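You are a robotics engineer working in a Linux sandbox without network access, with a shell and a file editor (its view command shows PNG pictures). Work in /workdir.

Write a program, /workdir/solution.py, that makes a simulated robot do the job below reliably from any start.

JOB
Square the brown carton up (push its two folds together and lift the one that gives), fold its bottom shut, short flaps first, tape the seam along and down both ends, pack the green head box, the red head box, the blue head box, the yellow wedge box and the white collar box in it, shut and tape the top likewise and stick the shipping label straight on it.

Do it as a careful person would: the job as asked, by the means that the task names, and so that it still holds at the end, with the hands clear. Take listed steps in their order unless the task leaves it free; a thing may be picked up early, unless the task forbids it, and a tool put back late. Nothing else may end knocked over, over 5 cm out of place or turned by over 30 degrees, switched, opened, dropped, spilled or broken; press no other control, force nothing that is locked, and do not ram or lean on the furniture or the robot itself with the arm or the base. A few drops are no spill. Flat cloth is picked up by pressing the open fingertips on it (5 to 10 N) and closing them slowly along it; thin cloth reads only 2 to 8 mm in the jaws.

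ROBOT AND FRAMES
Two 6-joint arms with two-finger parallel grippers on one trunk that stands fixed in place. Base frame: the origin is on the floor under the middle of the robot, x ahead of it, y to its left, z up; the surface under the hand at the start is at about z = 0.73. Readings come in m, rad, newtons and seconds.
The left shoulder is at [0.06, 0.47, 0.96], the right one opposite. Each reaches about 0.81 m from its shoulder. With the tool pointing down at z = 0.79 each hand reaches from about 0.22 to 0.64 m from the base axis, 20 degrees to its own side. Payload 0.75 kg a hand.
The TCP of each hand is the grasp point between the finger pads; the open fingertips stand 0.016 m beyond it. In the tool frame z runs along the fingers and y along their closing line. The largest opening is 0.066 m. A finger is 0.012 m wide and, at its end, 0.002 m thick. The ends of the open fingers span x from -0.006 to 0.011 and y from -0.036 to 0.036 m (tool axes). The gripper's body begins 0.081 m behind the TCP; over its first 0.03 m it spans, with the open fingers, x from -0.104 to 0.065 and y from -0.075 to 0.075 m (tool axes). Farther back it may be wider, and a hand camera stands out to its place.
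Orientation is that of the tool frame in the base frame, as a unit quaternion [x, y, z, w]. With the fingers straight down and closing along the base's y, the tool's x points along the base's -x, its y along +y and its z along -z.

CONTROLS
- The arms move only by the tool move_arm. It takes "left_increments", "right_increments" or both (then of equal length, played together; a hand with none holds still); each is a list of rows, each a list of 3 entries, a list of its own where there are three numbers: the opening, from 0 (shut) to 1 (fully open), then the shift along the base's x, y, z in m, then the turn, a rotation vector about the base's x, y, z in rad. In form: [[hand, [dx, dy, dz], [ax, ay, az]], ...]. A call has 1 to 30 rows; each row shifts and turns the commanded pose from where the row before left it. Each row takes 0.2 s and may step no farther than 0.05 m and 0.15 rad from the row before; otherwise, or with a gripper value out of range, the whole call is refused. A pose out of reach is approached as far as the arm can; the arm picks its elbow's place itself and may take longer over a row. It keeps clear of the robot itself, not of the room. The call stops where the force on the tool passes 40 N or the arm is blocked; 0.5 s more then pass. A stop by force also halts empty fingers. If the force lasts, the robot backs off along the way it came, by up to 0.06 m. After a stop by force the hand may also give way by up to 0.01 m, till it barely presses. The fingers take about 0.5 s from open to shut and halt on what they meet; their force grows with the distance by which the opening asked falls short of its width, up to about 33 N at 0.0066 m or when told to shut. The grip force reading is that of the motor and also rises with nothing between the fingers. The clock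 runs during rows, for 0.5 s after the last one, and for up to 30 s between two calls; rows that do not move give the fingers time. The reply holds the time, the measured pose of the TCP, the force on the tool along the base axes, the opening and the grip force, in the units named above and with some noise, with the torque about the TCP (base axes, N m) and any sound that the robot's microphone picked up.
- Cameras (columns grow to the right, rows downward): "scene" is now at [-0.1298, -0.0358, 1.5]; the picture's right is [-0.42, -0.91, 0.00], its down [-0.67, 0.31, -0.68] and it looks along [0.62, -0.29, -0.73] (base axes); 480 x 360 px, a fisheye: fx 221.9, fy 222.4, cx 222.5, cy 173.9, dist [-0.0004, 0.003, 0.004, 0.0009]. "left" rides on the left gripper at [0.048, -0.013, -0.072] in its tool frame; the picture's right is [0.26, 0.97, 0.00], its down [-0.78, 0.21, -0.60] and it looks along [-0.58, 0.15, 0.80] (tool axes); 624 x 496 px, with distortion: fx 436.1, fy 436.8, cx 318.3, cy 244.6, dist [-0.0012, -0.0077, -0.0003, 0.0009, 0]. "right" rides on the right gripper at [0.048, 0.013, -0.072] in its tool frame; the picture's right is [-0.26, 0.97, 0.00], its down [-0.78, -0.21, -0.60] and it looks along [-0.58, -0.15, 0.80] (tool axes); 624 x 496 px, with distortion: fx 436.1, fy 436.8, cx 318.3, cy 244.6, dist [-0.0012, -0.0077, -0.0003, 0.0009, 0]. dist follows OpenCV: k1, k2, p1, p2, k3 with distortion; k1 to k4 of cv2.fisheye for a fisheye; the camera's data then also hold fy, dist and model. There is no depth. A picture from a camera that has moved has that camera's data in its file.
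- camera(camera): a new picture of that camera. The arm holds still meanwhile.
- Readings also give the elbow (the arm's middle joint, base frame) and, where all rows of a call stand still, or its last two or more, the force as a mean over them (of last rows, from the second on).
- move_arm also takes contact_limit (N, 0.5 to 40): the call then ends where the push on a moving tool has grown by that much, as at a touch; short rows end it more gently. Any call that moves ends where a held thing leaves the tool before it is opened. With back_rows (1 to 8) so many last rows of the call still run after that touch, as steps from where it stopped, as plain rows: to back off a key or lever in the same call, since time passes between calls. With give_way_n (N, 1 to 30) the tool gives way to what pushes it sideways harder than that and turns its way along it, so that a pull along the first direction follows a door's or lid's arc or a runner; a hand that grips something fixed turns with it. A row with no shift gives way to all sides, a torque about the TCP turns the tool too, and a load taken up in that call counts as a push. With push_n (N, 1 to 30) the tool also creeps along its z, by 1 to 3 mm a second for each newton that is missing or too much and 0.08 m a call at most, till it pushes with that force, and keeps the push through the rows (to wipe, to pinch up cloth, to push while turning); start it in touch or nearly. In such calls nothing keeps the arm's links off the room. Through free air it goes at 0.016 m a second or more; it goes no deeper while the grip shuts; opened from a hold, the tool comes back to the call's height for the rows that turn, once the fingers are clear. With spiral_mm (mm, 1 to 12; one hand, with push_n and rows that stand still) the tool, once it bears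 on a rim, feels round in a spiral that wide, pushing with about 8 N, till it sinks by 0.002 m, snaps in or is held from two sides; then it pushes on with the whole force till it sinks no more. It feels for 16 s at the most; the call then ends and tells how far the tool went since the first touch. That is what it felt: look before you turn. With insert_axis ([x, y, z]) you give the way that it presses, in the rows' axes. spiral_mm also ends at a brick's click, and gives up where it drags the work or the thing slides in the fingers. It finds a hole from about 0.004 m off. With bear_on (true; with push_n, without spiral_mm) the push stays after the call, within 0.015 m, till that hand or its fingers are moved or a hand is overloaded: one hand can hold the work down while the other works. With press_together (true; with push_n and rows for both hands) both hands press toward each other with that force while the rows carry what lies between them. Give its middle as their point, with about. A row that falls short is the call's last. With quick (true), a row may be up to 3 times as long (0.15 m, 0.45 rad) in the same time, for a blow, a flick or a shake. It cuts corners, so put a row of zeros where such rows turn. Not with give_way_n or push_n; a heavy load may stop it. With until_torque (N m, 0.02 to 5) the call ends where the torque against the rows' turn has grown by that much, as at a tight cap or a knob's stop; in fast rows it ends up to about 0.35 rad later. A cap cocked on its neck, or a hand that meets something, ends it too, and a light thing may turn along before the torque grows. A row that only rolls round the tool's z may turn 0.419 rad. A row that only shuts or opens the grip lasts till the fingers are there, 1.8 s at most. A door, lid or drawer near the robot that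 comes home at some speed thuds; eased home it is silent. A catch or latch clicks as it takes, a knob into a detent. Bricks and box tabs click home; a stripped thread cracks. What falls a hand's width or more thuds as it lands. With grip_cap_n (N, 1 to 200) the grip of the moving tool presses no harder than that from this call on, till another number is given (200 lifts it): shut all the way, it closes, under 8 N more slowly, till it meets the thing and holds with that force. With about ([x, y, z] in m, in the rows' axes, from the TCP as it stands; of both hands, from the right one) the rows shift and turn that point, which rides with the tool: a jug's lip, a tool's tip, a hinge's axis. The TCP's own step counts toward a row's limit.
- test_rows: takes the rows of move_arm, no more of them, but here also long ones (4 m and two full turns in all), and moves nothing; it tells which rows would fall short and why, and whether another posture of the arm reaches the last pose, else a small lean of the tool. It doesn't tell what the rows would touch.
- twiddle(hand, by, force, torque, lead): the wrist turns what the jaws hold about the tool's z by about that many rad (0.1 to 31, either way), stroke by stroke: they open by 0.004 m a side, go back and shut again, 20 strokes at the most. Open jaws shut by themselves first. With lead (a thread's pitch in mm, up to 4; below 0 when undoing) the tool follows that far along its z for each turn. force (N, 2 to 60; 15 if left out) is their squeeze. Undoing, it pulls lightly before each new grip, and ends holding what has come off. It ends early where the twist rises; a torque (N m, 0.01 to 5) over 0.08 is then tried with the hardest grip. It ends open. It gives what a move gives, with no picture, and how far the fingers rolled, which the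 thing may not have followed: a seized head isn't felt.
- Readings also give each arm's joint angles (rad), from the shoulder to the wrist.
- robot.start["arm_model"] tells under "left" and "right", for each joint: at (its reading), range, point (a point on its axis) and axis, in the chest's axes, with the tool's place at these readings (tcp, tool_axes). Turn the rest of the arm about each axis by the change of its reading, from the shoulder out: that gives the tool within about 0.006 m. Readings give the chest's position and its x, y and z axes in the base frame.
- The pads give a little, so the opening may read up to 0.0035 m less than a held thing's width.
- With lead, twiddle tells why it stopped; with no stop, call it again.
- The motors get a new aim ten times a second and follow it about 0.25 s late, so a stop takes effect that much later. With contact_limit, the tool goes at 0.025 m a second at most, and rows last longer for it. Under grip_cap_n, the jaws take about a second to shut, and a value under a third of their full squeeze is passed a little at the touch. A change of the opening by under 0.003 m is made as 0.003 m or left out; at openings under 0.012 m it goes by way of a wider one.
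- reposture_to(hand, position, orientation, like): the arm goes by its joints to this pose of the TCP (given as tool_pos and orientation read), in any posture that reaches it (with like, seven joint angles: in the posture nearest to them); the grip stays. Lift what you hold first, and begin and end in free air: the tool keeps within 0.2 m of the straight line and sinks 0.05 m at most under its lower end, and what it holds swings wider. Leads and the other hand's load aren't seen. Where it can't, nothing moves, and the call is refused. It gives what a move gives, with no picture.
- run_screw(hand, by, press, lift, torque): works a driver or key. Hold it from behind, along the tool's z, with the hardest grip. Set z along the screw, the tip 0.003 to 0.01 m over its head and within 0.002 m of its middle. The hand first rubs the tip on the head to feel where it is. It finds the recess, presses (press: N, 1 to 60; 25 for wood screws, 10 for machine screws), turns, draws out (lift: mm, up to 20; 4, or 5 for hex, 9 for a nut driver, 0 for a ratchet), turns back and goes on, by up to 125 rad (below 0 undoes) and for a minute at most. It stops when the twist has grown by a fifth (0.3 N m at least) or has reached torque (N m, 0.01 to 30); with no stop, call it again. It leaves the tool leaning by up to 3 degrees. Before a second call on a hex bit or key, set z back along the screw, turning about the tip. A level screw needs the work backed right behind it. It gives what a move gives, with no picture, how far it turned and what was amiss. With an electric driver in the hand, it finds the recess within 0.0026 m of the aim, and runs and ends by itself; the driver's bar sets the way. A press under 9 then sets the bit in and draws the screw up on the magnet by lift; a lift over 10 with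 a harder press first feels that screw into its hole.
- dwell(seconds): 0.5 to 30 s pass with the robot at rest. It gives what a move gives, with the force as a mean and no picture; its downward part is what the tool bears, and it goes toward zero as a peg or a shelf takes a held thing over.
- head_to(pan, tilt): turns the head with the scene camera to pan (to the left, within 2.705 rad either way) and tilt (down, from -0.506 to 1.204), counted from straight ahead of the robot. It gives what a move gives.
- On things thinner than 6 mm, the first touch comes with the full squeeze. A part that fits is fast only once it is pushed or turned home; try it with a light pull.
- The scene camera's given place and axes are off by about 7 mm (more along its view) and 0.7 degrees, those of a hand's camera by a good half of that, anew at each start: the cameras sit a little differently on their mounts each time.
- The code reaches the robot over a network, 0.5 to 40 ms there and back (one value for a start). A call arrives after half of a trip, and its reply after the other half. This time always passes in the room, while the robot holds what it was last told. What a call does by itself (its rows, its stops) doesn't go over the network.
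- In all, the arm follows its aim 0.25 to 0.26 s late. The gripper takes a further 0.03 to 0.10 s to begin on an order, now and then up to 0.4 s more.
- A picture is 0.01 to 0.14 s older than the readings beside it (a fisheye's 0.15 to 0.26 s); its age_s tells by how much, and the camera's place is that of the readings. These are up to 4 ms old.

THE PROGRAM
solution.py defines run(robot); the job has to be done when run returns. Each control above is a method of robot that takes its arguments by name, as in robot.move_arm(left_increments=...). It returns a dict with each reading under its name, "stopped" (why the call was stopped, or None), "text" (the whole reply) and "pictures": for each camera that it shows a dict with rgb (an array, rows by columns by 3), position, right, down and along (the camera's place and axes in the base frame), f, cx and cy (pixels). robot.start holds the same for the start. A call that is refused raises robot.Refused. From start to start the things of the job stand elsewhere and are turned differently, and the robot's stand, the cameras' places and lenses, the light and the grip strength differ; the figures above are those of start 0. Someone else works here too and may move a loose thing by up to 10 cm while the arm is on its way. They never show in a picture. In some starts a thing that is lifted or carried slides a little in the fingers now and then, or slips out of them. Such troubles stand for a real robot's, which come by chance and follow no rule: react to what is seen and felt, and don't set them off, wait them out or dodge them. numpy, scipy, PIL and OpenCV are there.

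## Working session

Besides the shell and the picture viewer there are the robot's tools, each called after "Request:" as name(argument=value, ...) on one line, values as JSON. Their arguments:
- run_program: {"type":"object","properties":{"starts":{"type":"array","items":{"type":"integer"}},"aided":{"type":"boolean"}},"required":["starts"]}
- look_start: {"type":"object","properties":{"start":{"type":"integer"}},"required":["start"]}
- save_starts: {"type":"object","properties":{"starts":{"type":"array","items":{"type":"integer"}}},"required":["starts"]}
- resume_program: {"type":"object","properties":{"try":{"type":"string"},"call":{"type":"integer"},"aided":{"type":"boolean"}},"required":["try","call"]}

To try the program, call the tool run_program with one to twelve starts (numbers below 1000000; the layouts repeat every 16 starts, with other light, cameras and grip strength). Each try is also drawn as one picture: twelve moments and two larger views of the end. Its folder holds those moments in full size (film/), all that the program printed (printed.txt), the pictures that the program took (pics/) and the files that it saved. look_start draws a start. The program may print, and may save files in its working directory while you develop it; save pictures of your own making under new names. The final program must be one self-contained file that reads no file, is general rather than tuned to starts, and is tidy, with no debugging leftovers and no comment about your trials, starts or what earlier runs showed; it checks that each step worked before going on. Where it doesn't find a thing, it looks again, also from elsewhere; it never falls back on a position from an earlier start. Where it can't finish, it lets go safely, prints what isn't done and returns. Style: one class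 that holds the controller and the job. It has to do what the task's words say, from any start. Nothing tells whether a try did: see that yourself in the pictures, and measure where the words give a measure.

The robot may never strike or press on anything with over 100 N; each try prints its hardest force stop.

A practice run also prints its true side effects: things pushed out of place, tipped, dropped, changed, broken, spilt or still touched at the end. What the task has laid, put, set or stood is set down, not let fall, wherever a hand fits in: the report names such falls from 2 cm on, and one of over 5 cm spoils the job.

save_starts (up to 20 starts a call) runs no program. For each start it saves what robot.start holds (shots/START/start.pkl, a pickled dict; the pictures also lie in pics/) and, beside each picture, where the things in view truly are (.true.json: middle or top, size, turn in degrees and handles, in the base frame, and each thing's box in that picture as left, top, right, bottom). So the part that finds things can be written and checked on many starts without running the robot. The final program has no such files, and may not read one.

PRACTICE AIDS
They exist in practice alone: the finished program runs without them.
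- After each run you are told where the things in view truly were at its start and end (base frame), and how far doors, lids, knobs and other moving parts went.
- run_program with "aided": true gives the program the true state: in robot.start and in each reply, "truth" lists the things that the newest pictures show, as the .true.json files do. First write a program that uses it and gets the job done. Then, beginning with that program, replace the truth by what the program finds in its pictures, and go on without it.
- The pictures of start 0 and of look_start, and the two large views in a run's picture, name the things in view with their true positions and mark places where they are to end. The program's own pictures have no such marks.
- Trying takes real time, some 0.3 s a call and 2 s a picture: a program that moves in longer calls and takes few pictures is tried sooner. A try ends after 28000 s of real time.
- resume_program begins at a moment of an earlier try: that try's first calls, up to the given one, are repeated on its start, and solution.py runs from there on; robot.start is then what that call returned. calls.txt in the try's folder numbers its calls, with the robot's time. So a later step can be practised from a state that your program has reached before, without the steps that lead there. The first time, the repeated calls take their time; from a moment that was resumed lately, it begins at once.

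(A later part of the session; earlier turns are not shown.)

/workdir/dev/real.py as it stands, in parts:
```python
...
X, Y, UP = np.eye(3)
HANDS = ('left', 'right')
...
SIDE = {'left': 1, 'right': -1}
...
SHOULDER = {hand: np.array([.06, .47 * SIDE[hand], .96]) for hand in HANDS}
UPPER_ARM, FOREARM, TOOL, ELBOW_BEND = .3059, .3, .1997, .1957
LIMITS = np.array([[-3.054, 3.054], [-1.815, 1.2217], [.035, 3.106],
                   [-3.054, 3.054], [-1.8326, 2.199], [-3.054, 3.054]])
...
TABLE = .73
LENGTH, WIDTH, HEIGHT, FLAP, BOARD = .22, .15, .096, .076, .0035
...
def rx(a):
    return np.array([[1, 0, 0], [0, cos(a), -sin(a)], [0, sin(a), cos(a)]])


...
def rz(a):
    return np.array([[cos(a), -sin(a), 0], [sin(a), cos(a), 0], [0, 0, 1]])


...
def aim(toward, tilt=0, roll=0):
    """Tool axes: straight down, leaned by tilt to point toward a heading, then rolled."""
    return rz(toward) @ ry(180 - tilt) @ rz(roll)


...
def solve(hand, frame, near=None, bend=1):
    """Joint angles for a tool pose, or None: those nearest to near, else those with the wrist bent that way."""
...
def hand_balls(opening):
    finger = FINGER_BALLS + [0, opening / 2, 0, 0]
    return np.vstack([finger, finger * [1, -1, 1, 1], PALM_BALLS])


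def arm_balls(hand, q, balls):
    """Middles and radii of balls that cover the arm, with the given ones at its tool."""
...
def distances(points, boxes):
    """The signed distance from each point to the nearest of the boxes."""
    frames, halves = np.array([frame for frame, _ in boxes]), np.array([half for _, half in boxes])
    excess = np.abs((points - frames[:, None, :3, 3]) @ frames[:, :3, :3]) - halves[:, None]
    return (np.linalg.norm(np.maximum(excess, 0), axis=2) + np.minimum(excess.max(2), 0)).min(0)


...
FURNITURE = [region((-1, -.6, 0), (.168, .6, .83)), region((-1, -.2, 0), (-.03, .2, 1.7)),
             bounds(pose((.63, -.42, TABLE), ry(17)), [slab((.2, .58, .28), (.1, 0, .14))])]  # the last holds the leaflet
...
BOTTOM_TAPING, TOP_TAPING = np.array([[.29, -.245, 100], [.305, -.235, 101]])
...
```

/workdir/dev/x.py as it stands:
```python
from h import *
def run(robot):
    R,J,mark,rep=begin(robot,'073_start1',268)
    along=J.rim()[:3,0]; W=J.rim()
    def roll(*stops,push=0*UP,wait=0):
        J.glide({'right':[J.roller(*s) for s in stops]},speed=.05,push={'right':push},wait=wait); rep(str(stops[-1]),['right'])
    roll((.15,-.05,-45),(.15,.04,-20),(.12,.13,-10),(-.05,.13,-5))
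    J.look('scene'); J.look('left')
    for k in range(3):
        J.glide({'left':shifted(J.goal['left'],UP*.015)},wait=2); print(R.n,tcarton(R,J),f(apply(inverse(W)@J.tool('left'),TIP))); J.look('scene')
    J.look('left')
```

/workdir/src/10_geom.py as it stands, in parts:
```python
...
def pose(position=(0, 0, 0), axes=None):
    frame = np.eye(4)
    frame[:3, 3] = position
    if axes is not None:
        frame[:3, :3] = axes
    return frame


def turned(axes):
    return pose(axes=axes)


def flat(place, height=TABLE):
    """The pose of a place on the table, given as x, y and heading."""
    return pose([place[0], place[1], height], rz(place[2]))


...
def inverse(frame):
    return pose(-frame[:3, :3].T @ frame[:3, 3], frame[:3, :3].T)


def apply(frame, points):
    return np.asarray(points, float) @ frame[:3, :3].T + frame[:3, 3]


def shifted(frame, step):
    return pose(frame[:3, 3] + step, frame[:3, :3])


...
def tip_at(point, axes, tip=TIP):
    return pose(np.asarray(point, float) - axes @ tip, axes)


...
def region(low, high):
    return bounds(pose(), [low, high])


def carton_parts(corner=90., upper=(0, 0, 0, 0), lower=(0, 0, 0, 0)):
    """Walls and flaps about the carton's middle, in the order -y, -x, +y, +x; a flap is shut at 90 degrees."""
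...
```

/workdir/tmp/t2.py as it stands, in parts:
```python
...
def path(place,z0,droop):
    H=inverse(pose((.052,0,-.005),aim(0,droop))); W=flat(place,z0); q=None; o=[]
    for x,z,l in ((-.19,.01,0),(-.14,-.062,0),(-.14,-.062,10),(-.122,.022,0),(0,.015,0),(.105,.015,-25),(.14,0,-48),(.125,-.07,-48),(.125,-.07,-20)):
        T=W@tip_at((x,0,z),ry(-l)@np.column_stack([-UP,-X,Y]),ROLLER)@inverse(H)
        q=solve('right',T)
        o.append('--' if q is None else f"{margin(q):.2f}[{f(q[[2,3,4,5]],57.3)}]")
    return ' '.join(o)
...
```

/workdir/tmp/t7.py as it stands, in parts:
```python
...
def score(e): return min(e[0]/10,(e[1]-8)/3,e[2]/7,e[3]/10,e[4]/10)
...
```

```bash
cd /workdir; cat src/70_square.py src/75_flaps.py; cat mk.sh p.sh q.sh v.sh z.sh tmp/ed.py solution.py
```

```text
    # Squaring the carton.

    @staticmethod
    def dragging(hand, point, start, end):
        """The path of a fingertip that stays on one point of the flat carton."""
        path = []
        for share in np.linspace(0, 1, 5):
            spot = apply(flat(start + share * (end - start)), point)
            reach = (spot - SHOULDER[hand])[:2]
            tilt = np.interp(np.linalg.norm(reach), (.3, .55), (-10, 11))
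            path.append(tip_at(spot, aim(bearing(reach), tilt, bearing(reach))))
        return path

    def drag(self, points, start, end):
        paths = {hand: self.dragging(hand, point, start, end) for hand, point in points.items()}
        for hand in paths:
            self.grip[hand] = 0.
            self.go(hand, shifted(paths[hand][0], UP * .06), room=.02)
        self.glide({hand: path[0] for hand, path in paths.items()}, speed=.06)
        if not self.move({hand: self.goal[hand] for hand in paths}, wait=8, push_n=11):
            self.move({hand: path[1:] for hand, path in paths.items()}, speed=.04, push_n=11)
        REP('dragged')
        self.glide({hand: shifted(self.goal[hand], UP * .07) for hand in paths}, speed=.1)
        self.places['carton'] = end

    def pulls(self, start):
        """Pulls of the right hand on the flat carton's left end, each with its cost and where the carton trails to."""
        ring = [(x, y, .005) for x in np.linspace(-.26, .11, 14) for y in (-.124, .124)]
        ring += [(x, y, .005) for x in (-.26, .11) for y in np.linspace(-.1, .1, 8)]
        others = self.obstacles('carton')[1:]
        for side, way, length in product((-.1, 0, .1), range(45, 181, 15), (.04, .08, .12)):
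            point, step = np.array([.09, side, .011]), rz(way) @ X * length
            heading = start[2] + 1300 * abs(side) * np.cross(rz(start[2]) @ unit(point + X * .075), step)[2]
            end = np.r_[(apply(flat(start), point) + step - rz(heading) @ point)[:2], heading]
            swept = np.vstack([apply(flat(start + share * (end - start)), ring) for share in (.25, .5, .75, 1)])
            room = min(distances(swept, others).min(), swept[:, 0].min() - .135, .015)
            if self.ease('right', self.dragging('right', point, start, end), others) > 0:
                yield np.linalg.norm((end - SQUARING) * (1, 1, .004)) - 10 * room, point, end

    def lay_out_carton(self):
        """Drags the flat carton to where both hands can square it."""
        for _ in range(8):
            self.seek('carton')
            place = self.places['carton']
            place[2] = 90 + wrap(place[2] - 90)
            if np.linalg.norm((place - SQUARING) / (.012, .015, 4)) < 1.2:
                return
            if self.ease('left', self.dragging('left', DRAG_POINTS['left'], place, SQUARING)) > .05:
                self.drag(DRAG_POINTS, place, SQUARING)
            else:
                _, point, end = min(self.pulls(place), key=lambda pull: pull[0])
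                self.drag({'right': point}, place, end)
                self.park('right')
        raise RuntimeError('the flat carton could not be laid out')

    def backstop(self, tilt, out=0., lift=0., force=0):
        """The left fingertip on the table before the left fold, aimed into the carton so as to bear a force."""
        point = (LENGTH / 2 + .004 + out - .00075 * force, .00055 * force, lift + .0001 * force)
        return flat(self.places['carton']) @ tip_at(point, aim(180, tilt, -90))

    def set_backstop(self, tilt):
        """Returns the table's height as the left fingertip feels it."""
        self.grip['left'] = 0.
        self.go('left', self.backstop(tilt, .02, .06))
        self.glide({'left': self.backstop(tilt, .012, .014)}, speed=.1)
        floor = -self.touch('left', self.backstop(tilt, .012)) - .003
        self.glide({'left': self.backstop(tilt, .012, floor)})
        return floor

    def push_folds(self):
        """Pushes the flat carton's folds together and lifts the right one as it gives."""
        base = flat(self.places['carton'])

        def finger(corner, lift, out=0.):
            point = (-LENGTH / 2 - WIDTH * cos(corner) - .004 - out, 0, WIDTH * (sin(corner) - sin(2)) + lift)
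            return base @ tip_at(point, aim(0, 25, 90))

        floor = self.set_backstop(25)
        self.grip['right'] = 0.
        self.go('right', finger(2, .06, .012))
        self.glide({'right': finger(2, .014, .01)}, speed=.1)
        level = .003 - self.touch('right', finger(2, 0, .01))
        self.glide({'right': finger(2, level, .01)})
        self.settle('right', within=.0015, tries=2)
        REP('ready')
        for corner, force in PUSHES:
            if self.move({'left': self.backstop(25 if corner < 48 else 48, 0, floor, force),
                          'right': finger(corner, level - .00008 * corner)},
                         speed=.04, turn=.3, push={'right': base[:3, 0] * force}):
                break
            REP(corner)
        else:
            self.glide({'right': [finger(corner, level) for corner in (70, 55, 40)]}, speed=.06)
        self.glide({'left': [self.backstop(48, .02, .01), self.backstop(48, .06, .07)],
                    'right': [shifted(self.goal['right'], step - base[:3, 0] * .05) for step in (0, UP * .08)]}, speed=.08)
        self.corner = 30.

    def overbend(self):
        """Bends the half-open carton well past square, so that it springs back to square."""
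        base = flat(self.places['carton'])
        along = base[:3, 0]

        def fork(corner, lift=0., out=0.):
            """One finger behind the right fold, and the other's tip on the upper wall."""
            x = JAW - out - LENGTH / 2 - WIDTH * cos(corner) - BOARD * sin(corner)
            return base @ tip_at((x, 0, 2 * BOARD + WIDTH * sin(corner) + lift), aim(0, 13, 90), TIP + Y * JAW / 2)

        floor = self.set_backstop(48)
        self.grip['right'], self.contact['right'] = 1., TIP - Y * JAW / 2 - UP * .01
        self.go('right', fork(self.corner, .05, .02))
        self.glide({'right': fork(self.corner, .003, .018)}, speed=.08)
        self.settle('right', within=.003, tries=1)
        for corner in (self.corner, *np.linspace(self.corner, 95, 5)[1:]):
            self.glide({'left': self.backstop(48, 0, floor, 8), 'right': fork(corner, .002)},
                       speed=.05, push={'right': along * 8})
            REP(round(corner))
        self.glide({'right': fork(97)}, speed=.04, push={'right': along * 4 - UP * 10})
        self.glide({'left': [self.backstop(48, .05, .01), self.backstop(48, .12, .1)]})
        REP('left gone')
        self.move({'right': [fork(corner) for corner in range(100, 136, 5)]}, speed=.05,
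                  push={'right': along * 3 - UP * 8})
        REP('135')
        self.move({'right': fork(137)}, push={'right': along * 9 - UP * 21}, wait=5)
        REP('max')
        self.glide({'right': [fork(corner, .002) for corner in range(135, 89, -5)] + [fork(90, .05, .01)]}, speed=.06)
        self.contact['right'], self.corner = TIP, 84.
        self.glide({'right': fork(90, .07, .14)})

    def square(self):
        for _ in range(6):
            if self.corner < 12:
                self.corner = 2.
                self.lay_out_carton()
                MARK('laid')
                self.push_folds()
            else:
                self.overbend()
            self.see_carton(doubt=.008, corner=30)
            MARK('opened')
            if abs(self.corner - 90) < 12:
                return
        raise RuntimeError('the carton could not be squared')

    # Moving the squared carton.

    def carry(self, to, turn=0, roll=30, depth=.068):
        """Takes the carton between two fingertips, turns it about the line between them and sets it down."""
        place = self.places['carton']
        start = pose(self.rim()[:3, 3] - UP * depth, rz(place[2]))
        corners = apply(inverse(start) @ self.carton_pose(place, self.corner),
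                        np.vstack(carton_parts(self.corner, self.upper, self.lower)))

        def hands(frame, angle, out=0.):
            return {hand: frame @ tip_at(X * s * (LENGTH / 2 + .0045 + out), aim(90 + 90 * s, 82, -s * (roll + angle)))
                    for hand, s in SIDE.items()}

        def squeeze(frame):
            return {hand: frame[:3, 0] * -10 * s for hand, s in SIDE.items()}

        paths, pushes = {hand: [] for hand in HANDS}, {hand: [] for hand in HANDS}
        for share in np.linspace(0, 1, 19):
            lowest = (corners @ rx(turn * share)[2]).min()
            end = flat(place + share * (to - place), TABLE - lowest + (.025 if share < 1 else -.004))
            for hand in HANDS:
                paths[hand].append(hands(end, turn * share)[hand])
                pushes[hand].append(squeeze(end)[hand])
        for hand, beside in hands(shifted(start, UP * .02), 0, .03).items():
            self.grip[hand] = 0.
            bend = max((1, -1), key=lambda bend: min(self.ease(hand, [beside, *paths[hand]], bend=bend), .12))
            self.go(hand, beside, bend=bend)
        self.glide(hands(start, 0, .008), speed=.1)
        self.settle(*HANDS)
        self.glide(hands(start, 0), speed=.03, push=squeeze(start), wait=1)
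        REP('squeezed')
        self.glide(paths, speed=.08, turn=.4, push=pushes)
        REP('down')
        self.glide(hands(end, turn, .03), speed=.05)
        self.glide(hands(shifted(end, UP * .06), turn, .04))
        self.places['carton'], self.lying = to.copy(), False
        if turn:
            self.corner, self.upper, self.lower = 180 - self.corner, self.lower[[2, 1, 0, 3]], self.upper[[2, 1, 0, 3]]
        require(self.see_carton() > .8, 'the carton did not come to stand')

    def nudge(self, to):
        """Pushes the upright carton along the table by an end wall."""
        hand = 'left' if to[1] < self.places['carton'][1] else 'right'

        def behind(place, out=0.):
            return flat(place) @ tip_at((SIDE[hand] * (LENGTH / 2 + BOARD + out), 0, .058), aim(90 + 90 * SIDE[hand], 60))

        self.grip[hand] = 1.
        self.go(hand, behind(self.places['carton'], .025))
        self.glide({hand: [behind(self.places['carton']), behind(to), behind(to, .03)]}, speed=.05)
        self.places['carton'] = to.copy()
        require(self.see_carton() > .8, 'the carton is not where it was pushed')

    # The flaps. The left hand works on the left short flap and the near long one, the right hand on the others.

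    def short_flap(self, hand, angle):
        """The pose of a fingertip on the outside of a short flap, and its force."""
        s, rim = SIDE[hand], self.rim()
        point = (s * (LENGTH / 2 + .002 - .03 * sin(angle) + .004 * cos(angle)), .022,
                 .03 * cos(angle) + .003 * sin(angle) - .004)
        force = rim[:3, :3] @ (-s * cos(angle), 0, -sin(angle)) * max(angle, 0) / 15
        return rim @ tip_at(point, aim(90 + 90 * s, np.interp(angle, (0, 90, 130), (35, 20, 0)), -90 * s)), force

    def long_flap(self, hand, angle):
        """The same for a long flap; while that is steep, its edge meets the side of the finger."""
        s, rim = SIDE[hand], self.rim()
        point = (-s * np.interp(angle, (20, 50), (.035, 0)),
                 s * (WIDTH / 2 - .045 * sin(angle) + .006 * cos(angle) + .00045 * max(0, 30 - angle)),
                 .045 * cos(angle) + .004 * sin(angle))
        force = rim[:3, :3] @ (0, -s * cos(angle), -sin(angle)) * np.interp(angle, (-15, 20, 80, 90), (0, 3.5, 7, 14))
        return rim @ tip_at(point, aim(90 + 90 * s, 45)), force

    def inside_flap(self, hand, angle):
        """The same for a fingertip that bends a long flap outward by an angle."""
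        s, rim = SIDE[hand], self.rim()
        point = (0, s * (WIDTH / 2 + .002 + .047 * sin(angle) - .006 * cos(angle)), .047 * cos(angle) + .003 * sin(angle))
        force = rim[:3, :3] @ (0, s * cos(angle), -sin(angle)) * max(angle + 12, 0) / 12
        return rim @ tip_at(point, aim(90 + 90 * s, 32)), force

    def reach_flaps(self, finger, angles):
        for hand, angle in angles.items():
            self.grip[hand] = 0.
            self.go(hand, shifted(finger(hand, angle)[0], UP * .06), room=.015)
        self.glide({hand: finger(hand, angle)[0] for hand, angle in angles.items()}, speed=.1)
        self.settle(*angles, within=.003, tries=2)

    def bend(self, finger, angles, settle=True):
        """Takes fingertips through lists of flap angles."""
        steps = {hand: [finger(hand, angle) for angle in course] for hand, course in angles.items()}
        self.glide({hand: [frame for frame, _ in course] for hand, course in steps.items()}, speed=.06,
                   push={hand: [force for _, force in course] for hand, course in steps.items()})
        if settle:
            self.settle(*angles, within=.005, tries=2)
        REP(str({h: round(a[-1]) for h, a in angles.items()}))

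    def lift_off(self, *hands):
        self.glide({hand: shifted(self.goal[hand], UP * .06) for hand in hands}, speed=.1)

    def rest(self, seconds):
        self.reply = self.robot.dwell(seconds=seconds)

    def start_long_flaps(self, *hands):
        self.lift_off(*hands)
        self.see_carton(doubt=.008)
        outside = {hand: self.upper[1 + SIDE[hand]] - 15 for hand in hands}
        self.reach_flaps(self.long_flap, outside)
        self.bend(self.long_flap, {hand: np.linspace(angle, 20, 5) for hand, angle in outside.items()})

    def shut_flaps(self, packed):
        """Creases the short flaps so far that they stay down, then the long ones over them.

        In the packed carton the left short flap has no room for that, and is held till a long flap lies over it.
        The empty carton is light, so the near long flap props it while the far one is folded.
        """
        free = ['right'] if packed else HANDS
        self.reach_flaps(self.short_flap, dict.fromkeys(HANDS, -20))
        for course in (0, 15, 30, 45), (60, 75, 90, 100):
            self.bend(self.short_flap, dict.fromkeys(HANDS, course))
        self.bend(self.short_flap, dict.fromkeys(free, range(110, 151, 10)))
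        self.rest(20)
        self.bend(self.short_flap, dict.fromkeys(free, range(140, 79, -15)), settle=False)
        self.upper[[1, 3]] = 92
        self.start_long_flaps(*free)
        for hand in 'right', 'left':
            if hand not in free:
                self.start_long_flaps(hand)
            for course in (35, 50), (60, 75):
                self.bend(self.long_flap, {hand: course})
            self.bend(self.long_flap, {hand: [90]}, settle=False)
            self.upper[1 + SIDE[hand]] = 53
        self.rest(10)
        self.bend(self.long_flap, dict.fromkeys(HANDS, (70, 45)), settle=False)
        self.glide({hand: [shifted(self.goal[hand], UP * .05 + self.rim()[:3, 0] * s * out) for out in (0, .1)]
                    for hand, s in SIDE.items()}, speed=.1)
        self.see_carton(doubt=.012)

    def splay(self):
        """Bends the long flaps outward, out of the way of the hand that packs."""
        self.reach_flaps(self.inside_flap, dict.fromkeys(HANDS, -18))
        for course in (0, 15), (25, 35), (45, 55), (65, 75):
            self.bend(self.inside_flap, dict.fromkeys(HANDS, course))
        self.rest(12)
        self.bend(self.inside_flap, dict.fromkeys(HANDS, (55, 25, 5)), settle=False)
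        self.lift_off(*HANDS)
        self.upper[[0, 2]] = -45
        self.park()
        self.see_carton(doubt=.012, flaps=(15, 0, 15, 0))
#!/bin/bash
cat /workdir/src/*.py > /workdir/dev/real.py
#!/bin/bash
R=$(ls -d /workdir/runs/${RUN}* | tail -1); echo $R $(date +%T); grep -v '^          ' $R/printed.txt | grep -v 'changed by as much as was asked' | cut -c1-${W:-220}
#!/bin/bash
W=260 /workdir/p.sh | sed 's/L([^R]*R(/R(/; s/ held(.*//' | grep -v '^#' | tail -${1:-40}
#!/bin/bash
# v.sh cols scale [first [count]] : montage of the newest run's pictures
rm -f /workdir/tmp/a.png; R=$(ls -d /workdir/runs/${RUN}* | tail -1); F=($(ls $R/pics/*.png | grep -v '/000_' | grep -E "${ONLY:-.}"))
python3 /workdir/mont.py /workdir/tmp/a.png $1 $2 rot ${F[@]:${3:-0}:${4:-99}}
#!/bin/bash
# z.sh x y w h scale [first [count]] : zoomed crops of the newest run's scene pictures
R=$(ls -d /workdir/runs/${RUN}* | tail -1); F=($(ls $R/pics/*.png | grep -v '/000_' | grep -E "${ONLY:-scene}"))
python3 - $1 $2 $3 $4 $5 ${F[@]:${6:-0}:${7:-99}} <<'P'
import sys,cv2,numpy as np,os
x,y,w,h=map(int,sys.argv[1:5]); s=float(sys.argv[5]); o=[]
for f in sys.argv[6:]:
    im=cv2.imread(f)
    if 'scene' not in f: im=im[::-1,::-1]
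    im=cv2.resize(im[y:y+h,x:x+w],None,fx=s,fy=s,interpolation=cv2.INTER_CUBIC); im=np.clip(im*min(2.2,max(1,235/np.percentile(im,99))),0,255).astype(np.uint8)
    cv2.putText(im,os.path.basename(f)[:3],(3,14),0,.5,(0,255,255)); o.append(im)
c=max(1,min(len(o),int(1400//(w*s)))); o+=[o[0]*0]*(-len(o)%c)
cv2.imwrite('/workdir/tmp/a.png',np.vstack([np.hstack(o[i:i+c]) for i in range(0,len(o),c)]))
P
def edit(p,*pairs):
    p='/workdir/src/'+p; s=open(p).read()
    for a,b in zip(pairs[::2],pairs[1::2]):
        assert s.count(a)==1,(p,s.count(a),a)
        s=s.replace(a,b)
    open(p,'w').write(s)
import sys; sys.dont_write_bytecode=True; sys.path.insert(0,'/workdir/dev')
def run(robot):
    import shutil,traceback; shutil.copy('/workdir/dev/x.py','x.py')
    import x
    try: x.run(robot)
    except Exception as e: print('FAILED',repr(e)[:300],[f'{f.name}:{f.lineno}' for f in traceback.extract_tb(e.__traceback__)][1:])
    finally: print(' '*1500+'.')
```

```bash
cd /workdir; cat dev/harness.py; cat dev/dr.py; cat tmp/t7.py; cat runs/073*/x.py; cat runs/072*/x.py; cat runs/071*/x.py; cat runs/052*/x.py
```

```text
import pickle, os, time, glob, json, numpy as np
np.set_printoptions(precision=4,suppress=True,linewidth=160)
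class Rec:
    """wraps the robot: logs every call with the job's state, for study and for resuming"""
    def __init__(s,robot,n0=0):
        s.r=robot; s.start=robot.start; s.Refused=robot.Refused; s.n=n0; s.job=None; s.truth=robot.start.get('truth'); s.f=open('log.pkl','wb'); s.t0=time.time()
    def __getattr__(s,name):
        fn=getattr(s.r,name)
        def call(**kw):
            r=fn(**kw); s.n+=1
            if 'truth' in r: s.truth=r['truth']
            pickle.dump((s.n,name,kw,r),s.f); s.f.flush()
            if r.get('stopped'): print(f'   [{s.n}] stopped:',r['stopped'])
            for l in r['text'].split('\n'):
                if ('sound' in l or 'short' in l or 'heard' in l or 'note' in l) and name!='test_rows': print(f'   [{s.n}]',l.replace('out of reach, approached as far as the arm can','SHORT').replace('(1 is at the shoulder)','')[:160])
            return r
        return call
    def mark(s,job,name=''):
        d={k:v for k,v in job.__dict__.items() if k not in('robot',)}
        pickle.dump(d,open(f'state_{s.n}.pkl','wb')); print(f'== mark {name} call {s.n} t={job.now.get("time_s")} real={time.time()-s.t0:.0f}')
    def T(s): return {t['name']:t for t in s.truth or []}
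    def carton(s):
        T=s.T(); o=[]
        if 'brown carton' in T:
            t=T['brown carton']; o.append('fw('+' '.join(f'{x*1000:.0f}' for x in t['centre'])+f") y{t['yaw']:.0f} t{t['tilt']}")
        elif 'brown carton inside' in T: t=T['brown carton inside']; o.append(f"in{t['top']} yaw{t['yaw']}")
        for n,t in sorted(T.items()):
            if n.startswith('brown carton') and 'now' in t and abs(t['now'])>=1.5 and 'right wall' not in n and 'back wall' not in n: o.append(''.join(w[0] for w in n.split()[2:4])+f":{t['now']:.0f}")
        return ' '.join(o)
def restore(job,run,n):
    p=glob.glob(f'/workdir/runs/{run}*/state_{n}.pkl')[0]
    job.__dict__.update(pickle.load(open(p,'rb'))); job.robot.n=n
def load(run):
    p=sorted(glob.glob(f'/workdir/runs/{run}*/log.pkl'),key=len)[0]; f=open(p,'rb'); o=[]
    while True:
        try: o.append(pickle.load(f))
        except EOFError: return o
def cal0(J):
    J.off['right']=np.radians([.5,-.4,.3,-1.7,-.2,-3.8]); J.off['left']=np.radians([0,-.1,.2,-.1,-.2,-.2])
    J.mount['right']=np.r_[.0005,.0027,.005,np.radians([-.49,.1,-.1])]; J.mount['left']=np.r_[.0023,-.001,-.0063,np.radians([-.66,-.07,-.17])]
    for h in J.goal: J.goal[h]=J.tool(h)
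def reporter(R,J,hands=('left','right')):
    def rep(tag=''):
        f=lambda v,k=1000:' '.join(f'{x*k:.0f}' for x in v)
        print(R.n,tag,*[f"{h[0].upper()}({f(J.tool(h)[:3,3])}) e({f(-J.miss(h)[:3])}) F({f(J.force(h),1)}) w{J.width(h)*1000:.0f}" for h in hands],'|',R.carton())
    return rep
def tip(p,R,off=(.0035,0,.017)): 
    import base; return base.pose(np.asarray(p,float)-R@np.array(off),R)
def others(R,skip=('carton','box','label','feeder','leaflet','sheet')):
    for t in R.truth or []:
        if 'tape' in t['name'] or not any(k in t['name'] for k in skip): print('    ',{k:v for k,v in t.items() if k not in('box','foot_top_z')})
def gunpose(R,J):
    t=R.T().get('red tape gun')
    if not t: return 'gun unseen'
    import base; Ti=base.inv(J.tool('right')); H=base.apply(Ti,t['handles'][0]); C=base.apply(Ti,t['centre']); d=C-H
    return f"gun tilt {t['tilt']} H({H[0]*1000:.0f} {H[1]*1000:.0f} {H[2]*1000:.0f}) droop {np.degrees(np.arcsin(d[2]/.0934)):.0f} twist {np.degrees(np.arctan2(d[1],d[0]))+10.3:.0f}"
def true_carton(R):
    """carton frame (x to the left wall, y to the back, z to the top), shear and flap angles from whatever parts the truth lists"""
    import base,vis; T=R.T(); names={'f':'front','r':'right','b':'back','l':'left'}
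    sh=None
    for n,k in (('left',0),('right',0),('back',1)):
        t=T.get(f'brown carton {n} wall')
        if t: sh=180-t['now'] if k else t['now']
    fl={}
    for w in 'frbl':
        for e,en in (('b','bottom'),('t','top')):
            t=T.get(f'brown carton {names[w]} {en} flap')
            if t: fl[w+e]=t['now']
    A,B=[],[]
    for n,S,h in vis.carton(sh or 90,fl):
        key='brown carton' if n=='f' else f'brown carton {names[n[0]]} '+('wall' if len(n)==1 else ('bottom flap' if n[1]=='b' else 'top flap'))
        if key in T: A.append(S[:3,3]); B.append(T[key]['centre'])
    A=np.array(A); B=np.array(B); U,_,V=np.linalg.svd((B-B.mean(0)).T@(A-A.mean(0))); Rm=U@np.diag([1,1,np.linalg.det(U@V)])@V
    return base.pose(B.mean(0)-Rm@A.mean(0),Rm),sh,fl
def cstate(R):
    try: C,sh,fl=true_carton(R)
    except Exception as e: return 'carton?'
    f=lambda v,k:' '.join(f'{x*k:.0f}' for x in v)
    return f"C({f(C[:3,3],1000)}) x({f(C[:3,0],100)}) z({f(C[:3,2],100)}) sh{sh} "+' '.join(f'{k}{v:.0f}' for k,v in fl.items() if abs(v)>1.5)
Rec.carton=cstate
def gunerr(R,J):
    t=R.T().get('red tape gun')
    if not t: return '  gun unseen'
    import base; Ti=base.inv(J.tool('right')@J.TG); H=base.apply(Ti,t['handles'][0]); C=base.apply(Ti,t['centre']); d=C-H
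    return f"  gun H({H[0]*1000:.0f} {H[1]*1000:.0f} {H[2]*1000:.0f}) droop {-np.degrees(np.arcsin(d[2]/.0934)):.0f} twist {np.degrees(np.arctan2(d[1],d[0]))-10.3:.0f}"
def true_gun(R,guess):
    """gun pose (origin at the handle point) from the truth, near the guess"""
    import base; from scipy.optimize import least_squares
    t=R.T().get('red tape gun')
    if not t: return None
    Hd,C=np.array(t['handles'][0]),np.array(t['centre']); d=np.array([.0919,.0167,0]); half=np.array(t['size'])/2
    def res(x):
        M=base.expm(x[3:])@guess[:3,:3]; p=x[:3]; e=np.abs(M[2])@half; c=p+M@d
        return np.r_[(p-Hd)/.0005,(c-C)/.0005,(np.degrees(np.arccos(M[2,2]))-t['tilt'])/.5,(2*e-np.diff(t['foot_top_z']))/.002,x[3:]/.3]
    x=least_squares(res,np.r_[Hd,0,0,0]).x; return base.pose(x[:3],base.expm(x[3:])@guess[:3,:3])
"""ideal-kinematics stand-in: python3 dev/dr.py [v]"""
import sys,re,os,io,contextlib; sys.dont_write_bytecode=True; sys.path.insert(0,'/workdir/dev')
import h; from h import *
class Dry:
    class Refused(Exception): pass
    def __init__(s): s.start=s.state=pickle.load(open('/workdir/shots/0/start.pkl','rb')); s.worst={}; s.t=0; s.last=.022
    def bind(s,J): s.J=J; s.state=dict(J.reply); s.cmd=dict(J.sent); s.state.pop('truth',None)
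    def q(s,h): return np.delete(np.array(s.state[h+'_joint angles']),2)
    def put(s,h,T,q):
        J=s.J; s.state=dict(s.state); s.cmd[h]=T
        q2=q-(J.order(h,q)-q+J.error(h,q)); T=forward(h,q2)@inverse(forward(h,q))@T
        s.state[h+'_tool_pos']=T[:3,3]; s.state[h+'_orientation']=Rotation.from_matrix(T[:3,:3]).as_quat(); s.state[h+'_joint angles']=np.insert(q2,2,0); s.state['stopped']=None; s.state['text']=''; s.state['time_s']=round(s.t)
    def move_arm(s,**kw):
        s.t+=.5+.2*max(len(kw.get(h+'_increments',[])) for h in HANDS)
        where='/'.join(f'{f.name}:{f.lineno}' for f in traceback.extract_stack() if 'real' in f.filename and f.name not in('play','move','glide','send'))
        for h in HANDS:
            for i,(g,d,a) in enumerate(kw.get(h+'_increments',[])):
                assert np.linalg.norm(d)<=.05 and np.linalg.norm(a)<=.15 and 0<=g<=1,(g,d,a)
                T=moved(s.cmd[h],np.r_[d,a]); q0=s.q(h); q=solve(h,T,q0)
                assert q is not None and margin(q)>-.05,('DRY out of reach',where,h,i,T[:3,3],None if q is None else np.degrees(q).round())
                m=min(margin(q),abs(q[4])-.1)
                if m<.1 and m<s.worst.get((where,h),(9,))[0]: s.worst[where,h]=(round(m,2),np.degrees(q).round())
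                if np.abs(q-q0).max()>.6: print('DRY jump',where,h,np.degrees(q0).round(),np.degrees(q).round())
                s.put(h,T,q); s.state[h+'_width']=max(g*.066,s.between(h) if g==0 else 0)
        return s.state
    def between(s,h):
        J=s.J; p=s.cmd[h][:3,3]
        if len(J.load[h]): return s.last
        for k,q in J.places.items():
            if k in BOXES and np.linalg.norm(p-np.r_[q[:2],.75])<.035: s.last=BOXES[k][1]; return s.last
            if k=='gun' and np.linalg.norm(p-np.r_[q[:2],.755])<.07: s.last=.022; return .022
        return 0
    def reposture_to(s,hand,position,orientation,like):
        T=pose(position,Rotation.from_quat(orientation).as_matrix()); s.put(hand,T,solve(hand,T,np.delete(like,2))); return s.state
    def dwell(s,**kw): s.t+=kw['seconds']; return s.state
    def head_to(s,**kw): return s.state
if __name__=='__main__':
    os.makedirs('/tmp/dry',exist_ok=True); os.chdir('/tmp/dry'); h.DRY=True; import x
    D=Dry(); b=io.StringIO()
    try:
        with contextlib.redirect_stdout(b): x.run(D)
        print('dry ok',D.t)
    finally:
        print('\n'.join(l for l in b.getvalue().split('\n') if 'DRY' in l or l.startswith('#') or len(sys.argv)>1))
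        for k,v in D.worst.items(): print('tight',*k,*v)
import sys; sys.path.insert(0,'/workdir/dev')
from h import *
H=GUN_HELD; load=np.column_stack([apply(H,GUN_BALLS[:,:3]),GUN_BALLS[:,3]])
def stops(pn,pf): return [(-.15,.01,pn),(-.14,-.06,pn),(-.125,-.06,pn),(-.125,-.03,pn),(-.125,.008,pn),(-.1,.015,pn),(-.01,.015,-8),(.05,.015,-25),(.08,.015,-36),(.105,.015,-46),(.125,.008,pf+3),(.132,-.008,pf),(.126,-.035,pf),(.126,-.06,pf)]
def ev(place,z0,pn,pf,sh=148,roll=-40,tilt=66,tip=(.08,-.058,.002)):
    W=flat(place,z0); q=None; far=9; q5=999; lim=999; ob=9; arms=9; gun=9
    Ts=[W@tip_at((.07,0,.002),aim(180,45)),W@tip_at(tip,aim(sh,tilt,roll))]
    left=min(.594-np.linalg.norm(T[:3,3]-T[:3,2]*TOOL-SHOULDER['left']) for T in Ts)
    if left<0: return -99,0,0,0,0,0,0
    LB=[arm_balls('left',solve('left',T),hand_balls(w)) for T,w in zip(Ts,(.066,.01))]
    for x,z,l in stops(pn,pf):
        T=W@tip_at((x,0,z),ry(-l)@np.column_stack([-UP,-X,Y]),ROLLER)@inverse(H)
        far=min(far,.594-np.linalg.norm(T[:3,3]-T[:3,2]*TOOL-SHOULDER['right']))
        r=solve('right',T)
        if r is None: continue
        if q is not None: r[[3,5]]+=2*np.pi*np.round((q-r)[[3,5]]/2/np.pi)
        q=r; q5=min(q5,np.degrees(q[4])); lim=min(lim,175-np.abs(np.degrees(q[[3,5]])).max(),178-np.degrees(q[2]),np.degrees(q[1]+1.815),126-np.degrees(q[4]))
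        p,rad=arm_balls('right',q,hand_balls(.022)); ob=min(ob,(distances(p,FURNITURE)-rad).min())
        P,Rr=LB[int(x>0)]; arms=min(arms,(np.linalg.norm(p[:,None]-P,axis=2)-rad[:,None]-Rr).min())
        g=apply(T,load[:,:3]); gun=min(gun,(np.linalg.norm(g[:,None]-P,axis=2)-load[:,3:]-Rr).min())
    return far*1000,q5,lim,left*1000,ob*1000,arms*1000,gun*1000
def score(e): return min(e[0]/10,(e[1]-8)/3,e[2]/7,e[3]/10,e[4]/10)
def job(a):
    z0,pn,pf,sh=a
    res=sorted(((score(ev((x,y,h),z0,pn,pf,sh)),x,y,h) for x in (.29,.305,.32,.335,.35) for y in (-.29,-.27,-.25,-.23,-.21) for h in range(94,112,3)),reverse=True)
    return '\n'.join(f"{z0} near{pn} far{pf} side{sh} {np.round(b,3)} {np.round(ev(b[1:],z0,pn,pf,sh))}" for b in res[:2])
if __name__=='__main__':
 from multiprocessing import Pool
 for r in Pool(2).map(job,[(z0,pn,pf,sh) for z0 in (.902,.828) for pn in (-4,-8) for pf in (-54,) for sh in (148,156)]): print(r)
 for sh in (148,156,164):
  for roll in (-20,-40,-60,-80): print(sh,roll,np.round(ev((.32,-.23,102),.828,-6,-54,sh,roll)))
from h import *
def run(robot):
    R,J,mark,rep=begin(robot,'072_start1',263)
    along=J.rim()[:3,0]
    def roll(*stops,push=0*UP,wait=0):
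        J.glide({'right':[J.roller(*s) for s in stops]},speed=.03,push={'right':push},wait=wait); rep(str(stops[-1]),['right'])
    roll((.125,-.009,-54),push=-along*9)
    for z in (-.022,-.035,-.048,-.058): roll((.125,z,-55),push=-along*9)
    mark('down')
    for l in (-46,-38,-30,-22):
        if 'snap' not in J.sounds: roll((.125,-.055,l),push=-along*9)
    roll((.15,-.05,-30)); roll((.15,.04,-20)); roll((.12,.13,-10))
    W=J.rim(); J.grip['left']=1; J.glide({'left':shifted(J.goal['left'],UP*.06)}); J.go('right',J.roller(-.155,.08,-4))
    J.go('left',eye_at('left',apply(W,(.11,0,-.02)),.2,W[:3,:3]@aim(180,25))); J.look('left')
from h import *
def run(robot):
    R,J,mark,rep=begin(robot,'071_start1',241)
    J.tape(-7); mark('taped')
    J.lay_gun(GUN_REST); J.grip['left']=1; J.park(); J.see_carton()
    W=J.rim()
    J.go('left',eye_at('left',apply(W,(.11,0,-.02)),.2,W[:3,:3]@aim(180,25))); J.look('left')
    J.go('right',eye_at('right',apply(W,(-.11,0,-.02)),.2,W[:3,:3]@aim(0,25))); J.look('right'); mark('end')
from h import *
def run(robot):
    R,J,mark,rep=begin(robot,'066_start1',224)
    J.carry(BOTTOM_TAPING); mark('carried')
    J.take_gun(); mark('gun')
    J.tape(-7); mark('taped')
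    J.lay_gun(GUN_REST); J.grip['left']=1; J.park(); J.see_carton()
    W=J.rim()
    J.go('left',eye_at('left',apply(W,(.11,0,-.02)),.2,W[:3,:3]@aim(180,25))); J.look('left')
    J.go('right',eye_at('right',apply(W,(-.11,0,-.02)),.2,W[:3,:3]@aim(0,25))); J.look('right'); mark('end')
from job import *
BOX={'green head box':(.092,.03,.03,3),'red head box':(.098,.033,.033,4),'blue head box':(.104,.035,.035,5),'yellow wedge box':(.07,.04,.03,1),'white collar box':(.08,.045,.028,1)}
def run(robot):
    R=Rec(robot); J=Job(R); restore(J,'048',238); rep,at,see=gunkit(R,J,HANDS); dry='Dry' in str(robot); J.W=J.rim()
    S={'left':1,'right':-1}; N=lambda W,o:W@tip([-.1135-o,0,-.04],aim(0,60,0)); to=pose([.33,-.075,J.W[2,3]],rz(97))
    J.ok(J.move(left=sh(J.goal['left'],UP*.1+Y*.06))); J.grip['right']=1; J.ok(J.go('right',N(J.W,.02))); J.ok(J.move(right=[N(J.W,0),N(to,0)],speed=.05)); J.ok(J.move(right=N(to,.03),grips={'right':0})); J.see(); rep('nudged')
    if dry: Job.see=lambda s:0; J.C=to@pose([0,0,-.048])
    J.W=J.rim()
    def outer(h,a,r=.047):
        f=np.radians(a); return J.W@tip([0,S[h]*(.077+r*np.sin(f)-.006*np.cos(f)),r*np.cos(f)+.003*np.sin(f)],aim(180 if h=='left' else 0,32,0))
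    def F(h,a,r=.047): f=np.radians(a); return J.W[:3,:3]@[0,S[h]*np.cos(f),-np.sin(f)]*(.05+.23*f)/r
    J.ok(J.move(**{h:sh(J.goal[h],UP*.08) for h in HANDS}))
    for h in HANDS: J.ok(J.go(h,sh(outer(h,-20),UP*.06)))
    J.ok(J.move(**{h:outer(h,-15) for h in HANDS},speed=.1)); J.settle(*HANDS); J.see(); rep('in')
    for a in (15,35,55,75):
        J.ok(J.move(**{h:outer(h,a) for h in HANDS},speed=.05,keep=True,push={h:F(h,a) for h in HANDS})); J.settle(*HANDS,tol=.005,n=2); rep(a)
    R.dwell(seconds=12); J.see()
    J.ok(J.move(**{h:[outer(h,55),outer(h,25),sh(outer(h,10),UP*.06)] for h in HANDS},speed=.06,keep=True)); J.see(); rep('free')
    J.ok(J.go('right',pose([.33,-.42,1.0],aim(0,0,0)))); R.mark(J)
    boxes={k:R.T().get(k) for k in BOX}; print(boxes)
    for name,lane,lean,floor in (('green head box',.052,20,.737),('red head box',-.0505,-20,.737),('blue head box',0,0,.737)):
        L,w,hh,m=BOX[name]; t=boxes[name]; B=pose(t['centre'],rz(t['yaw'])); up=(.022 if lean else .031)-hh/2
        opts=[B@pose([0,0,up],aim(a,20,0)) for a in (0,180)]; G=max(opts,key=lambda G:margin(ik('left',G,flip=1))); print('#',name,[margin(ik('left',G,flip=1)) for G in opts])
        J.grip['left']=(w+.022)/.066; J.ok(J.go('left',sh(G,UP*.06))); J.settle('left'); J.ok(J.move(left=G,speed=.08,keep=True)); J.settle('left',n=2)
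        J.ok(J.move(grips={'left':0},wait=4,keep=True)); J.weight['left']=np.r_[0,0,0,m]; J.ok(J.move(left=sh(G,UP*.05),speed=.1,keep=True)); rep('lifted')
        J.load['left']=np.array([[*apply(inv(G)@B,[x,0,0]),.024] for x in (-L/2+.015,0,L/2-.015)])
        J.see(); J.W=J.rim(); s=np.sign(lean)
        P=J.W@pose([.01,lane-s*w/2,floor-J.W[2,3]],rx(lean))@pose([0,s*w/2,hh/2+up],aim(180,20,0)); lift=lambda z,t:sh(P,UP*(z-P[2,3])-J.W[:3,1]*s*.015)@pose(R=ry(-t)); top=lift(.935,12); mid=lift(.86,4)
        J.ok(J.go('left',top)); J.settle('left'); J.ok(J.move(left=[mid,sh(P,UP*.05-J.W[:3,1]*s*.015),sh(P,UP*.012)],speed=.1,keep=True)); J.settle('left'); rep('low'); J.look('left')
        J.ok(J.move(left=sh(P,-UP*.002),speed=.04,keep=True)); J.weight['left']=np.zeros(4); J.ok(J.move(left=P,keep=True)); rep('down')
        J.ok(J.move(grips={'left':(w+.008)/.066},wait=3,keep=True)); J.load['left']=None
        J.ok(J.move(left=[sh(P,UP*.04),mid,top],speed=.1,keep=True)); J.look('left'); J.see(); rep('out'); t=R.T().get(name)
        if t: print('   ',(apply(inv(J.rim()),t['centre'])*1000).round(),t['yaw'],t['tilt'])
        R.mark(J)
```

```bash
cd /workdir; nproc; grep -n -B3 -A3 "left the tool" runs/*/printed.txt | cut -c1-230 | head -80; ls runs | tail -30
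```

```text
2
runs/039_start0/printed.txt-3-   [205] heard: snap
runs/039_start0/printed.txt-4-205 0.065 L(421 42 920) e(-1 3 4) F(1 -0 12) w10 R(337 39 1108) e(3 2 -3) F(-2 -7 -7) w22 | C(352 -25 854) x(10 100 0) z(-0 0 -100) sh87.5 fb90 bb90 lb94
runs/039_start0/printed.txt-5-206 0.08 L(421 42 920) e(-1 3 4) F(1 -1 12) w10 R(338 40 1122) e(3 3 -4) F(-3 -8 -8) w22 | C(352 -25 854) x(10 100 0) z(-0 0 -100) sh87.5 fb90 bb90 lb94
runs/039_start0/printed.txt:6:   [210] stopped: stopped in row 17 (right hand): the held thing left the tool; the commanded pose is now the measured one
runs/039_start0/printed.txt:7:FAILED AssertionError('stopped in row 17 (right hand): the held thing left the tool; the commanded pose is now the measured one') ['run:8', 'ok:19']
runs/039_start0/printed.txt-8-                                                                                                                                                                                                        
054_start4
054_start5
054_start6
054_start7
054_start8
054_start9
055_start1
055_start14
055_start4
055_start5
056_start1
056_start4
057_start4
058_start4
059_start4
060_start4
061_start1
062_start1
063_start1
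064_start1
065_start1
066_start1
067_start1
068_start1
069_start1
070_start1
071_start1
072_start1
073_start1
074_start1
```

```bash
cd /workdir; ./mk.sh; cat > tmp/f1.py <<'E'
import sys; sys.path.insert(0,'/workdir/dev')
from h import *
OB=FURNITURE+[region((-1,-2,0),(2,2,TABLE))]
def ev(place,to,turn,roll,depth=.068,tilt=82,bow=0):
    place=np.array(place,float); to=np.array(to,float)
    start=pose([*place[:2],.902-depth],rz(place[2]))
    corners=apply(inverse(start)@flat(place,.854),np.vstack(carton_parts(90,(90,)*4,(0,)*4)))
    def hands(frame,angle,out=0.): return {hand: frame @ tip_at(X * s * (LENGTH / 2 + .0045 + out), aim(90 + 90 * s, tilt, -s * (roll + angle))) for hand, s in SIDE.items()}
    P={h:[hands(shifted(start,UP*.02),0,.03)[h]] for h in HANDS}; cb=9
    for share in np.linspace(0,1,19):
        lowest=(corners@rx(turn*share)[2]).min()
        end=flat(place+share*(to-place)+[bow*4*share*(1-share),0,0],TABLE-lowest+(.025 if share<1 else -.004))
        cb=min(cb,distances(apply(end@turned(rx(turn*share)),corners),FURNITURE).min())
        for h in HANDS: P[h].append(hands(end,turn*share)[h])
    for h in HANDS: P[h].append(hands(end,turn,.03)[h])
    out=[]
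    for h in HANDS:
        best=None
        for b in (1,-1):
            q=solve(h,P[h][0],bend=b); lim=999; q5=999; ob=9; far=9; near=9
            for T in P[h]:
                q=None if q is None else solve(h,T,q)
                if q is None: lim=q5=-99; break
                far=min(far,.594-np.linalg.norm(T[:3,3]-T[:3,2]*TOOL-SHOULDER[h]))
                lim=min(lim,np.degrees(min(np.min(q - LIMITS[:, 0]), np.min(LIMITS[:, 1] - q)))); q5=min(q5,np.degrees(q[4])*b)
                p,r=arm_balls(h,q,hand_balls(0)); ob=min(ob,(distances(p,OB)-r).min())
            e=(b,far*1000,lim,q5,ob*1000); s=min(far*100,lim/5,(q5-8)/4,ob*200)
            if best is None or s>best[0]: best=(s,e)
        out.append(best)
    return min(out[0][0],out[1][0],cb*200),np.round(out[0][1]),np.round(out[1][1]),round(cb*1000)
if __name__=='__main__':
  for to in ((.335,-.18,100),(.305,-.235,101),(.31,-.18,101),(.32,-.18,106),(.30,-.075,95),(.33,-.075,98),(.33,-.12,98)):
    r=max(((ev(BOTTOM_TAPING,to,t,roll),t,roll) for t in (-180,180) for roll in range(-180,270,15)),key=lambda r:r[0][0])
    print(to,r, '| 235:',ev(BOTTOM_TAPING,to,-180,235))
E
python3 tmp/f1.py; cat > tmp/t8.py <<'E'
from t7 import *
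for x in (.29,.305,.32,.335,.35):
    res=sorted(((score(ev((x,y,h),.828,-7,-54,148,-65,58,(.088,-.056,.002))),x,y,h) for y in (-.27,-.25,-.235,-.22,-.2) for h in range(89,112,3)),reverse=True)
    for b in res[:2]: print(np.round(b,3),np.round(ev(b[1:],.828,-7,-54,148,-65,58,(.088,-.056,.002))))
E
cd tmp; python3 t8.py
```

```text
(0.335, -0.18, 100) ((np.float64(2.6807955709474465), array([  1., 161.,  13.,  47.,  13.]), array([  1., 226.,  22.,  86.,  13.]), 24), -180, -165) | 235: (np.float64(-6.24145968384961), array([  1., 161.,  13.,  47., -31.]), array([  1., 224.,  22.,  86.,  11.]), 24)
(0.305, -0.235, 101) ((np.float64(2.5350994012678636), array([  1., 150.,  13.,  45.,  13.]), array([  1., 234.,  21.,  87.,  13.]), 14), -180, -165) | 235: (np.float64(-6.24145968384961), array([  1., 150.,  13.,  45., -31.]), array([  1., 232.,  22.,  88.,  11.]), 14)
(0.31, -0.18, 101) ((np.float64(2.6807955709474465), array([  1., 161.,  13.,  47.,  13.]), array([  1., 243.,  20.,  85.,  13.]), 17), -180, -165) | 235: (np.float64(-6.24145968384961), array([  1., 161.,  13.,  47., -31.]), array([  1., 241.,  23.,  85.,  11.]), 17)
(0.32, -0.18, 106) ((np.float64(1.4439226946526815), array([  1., 161.,   7.,  47.,   7.]), array([  1., 207.,  21.,  88.,  13.]), 17), -180, -165) | 235: (np.float64(-6.24145968384961), array([  1., 161.,   8.,  47., -31.]), array([  1., 205.,  21.,  88.,  11.]), 17)
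(0.3, -0.075, 95) ((np.float64(2.6807955709474465), array([  1., 161.,  13.,  48.,  13.]), array([  1., 265.,  14.,  81.,  13.]), 16), -180, -165) | 235: (np.float64(-6.24145968384961), array([  1., 161.,  13.,  48., -31.]), array([  1., 267.,  24.,  81.,  11.]), 16)
(0.33, -0.075, 98) ((np.float64(2.6807955709474465), array([  1., 161.,  13.,  48.,  13.]), array([  1., 244.,  22.,  81.,  13.]), 23), -180, -165) | 235: (np.float64(-6.24145968384961), array([  1., 161.,  13.,  48., -31.]), array([  1., 242.,  23.,  81.,  11.]), 23)
(0.33, -0.12, 98) ((np.float64(2.6807955709474465), array([  1., 161.,  13.,  48.,  13.]), array([  1., 248.,  21.,  83.,  13.]), 23), -180, -165) | 235: (np.float64(-6.24145968384961), array([  1., 161.,  13.,  48., -31.]), array([  1., 245.,  23.,  83.,  11.]), 23)
[  2.952   0.29   -0.22  104.   ] [30. 22. 21. 66. 30. 57.  9.]
[  2.874   0.29   -0.235 104.   ] [44. 18. 20. 54. 30. 57.  9.]
[  2.952   0.305  -0.235 101.   ] [32. 21. 21. 32. 30. 57.  9.]
[  2.952   0.305  -0.22  104.   ] [30. 19. 23. 56. 30. 57.  9.]
[  2.848   0.32   -0.22  104.   ] [29. 17. 25. 47. 30. 57.  9.]
[  2.24    0.32   -0.235 101.   ] [31. 18. 23. 22. 30. 57.  9.]
[  2.218   0.335  -0.22  104.   ] [28. 15. 28. 37. 30. 57.  9.]
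[  2.1     0.335  -0.2   107.   ] [22. 14. 29. 65. 30. 57.  9.]
[  1.696   0.35   -0.22  104.   ] [27. 13. 27. 27. 35. 57.  9.]
[  1.581   0.35   -0.2   107.   ] [21. 13. 27. 55. 30. 57.  9.]
```

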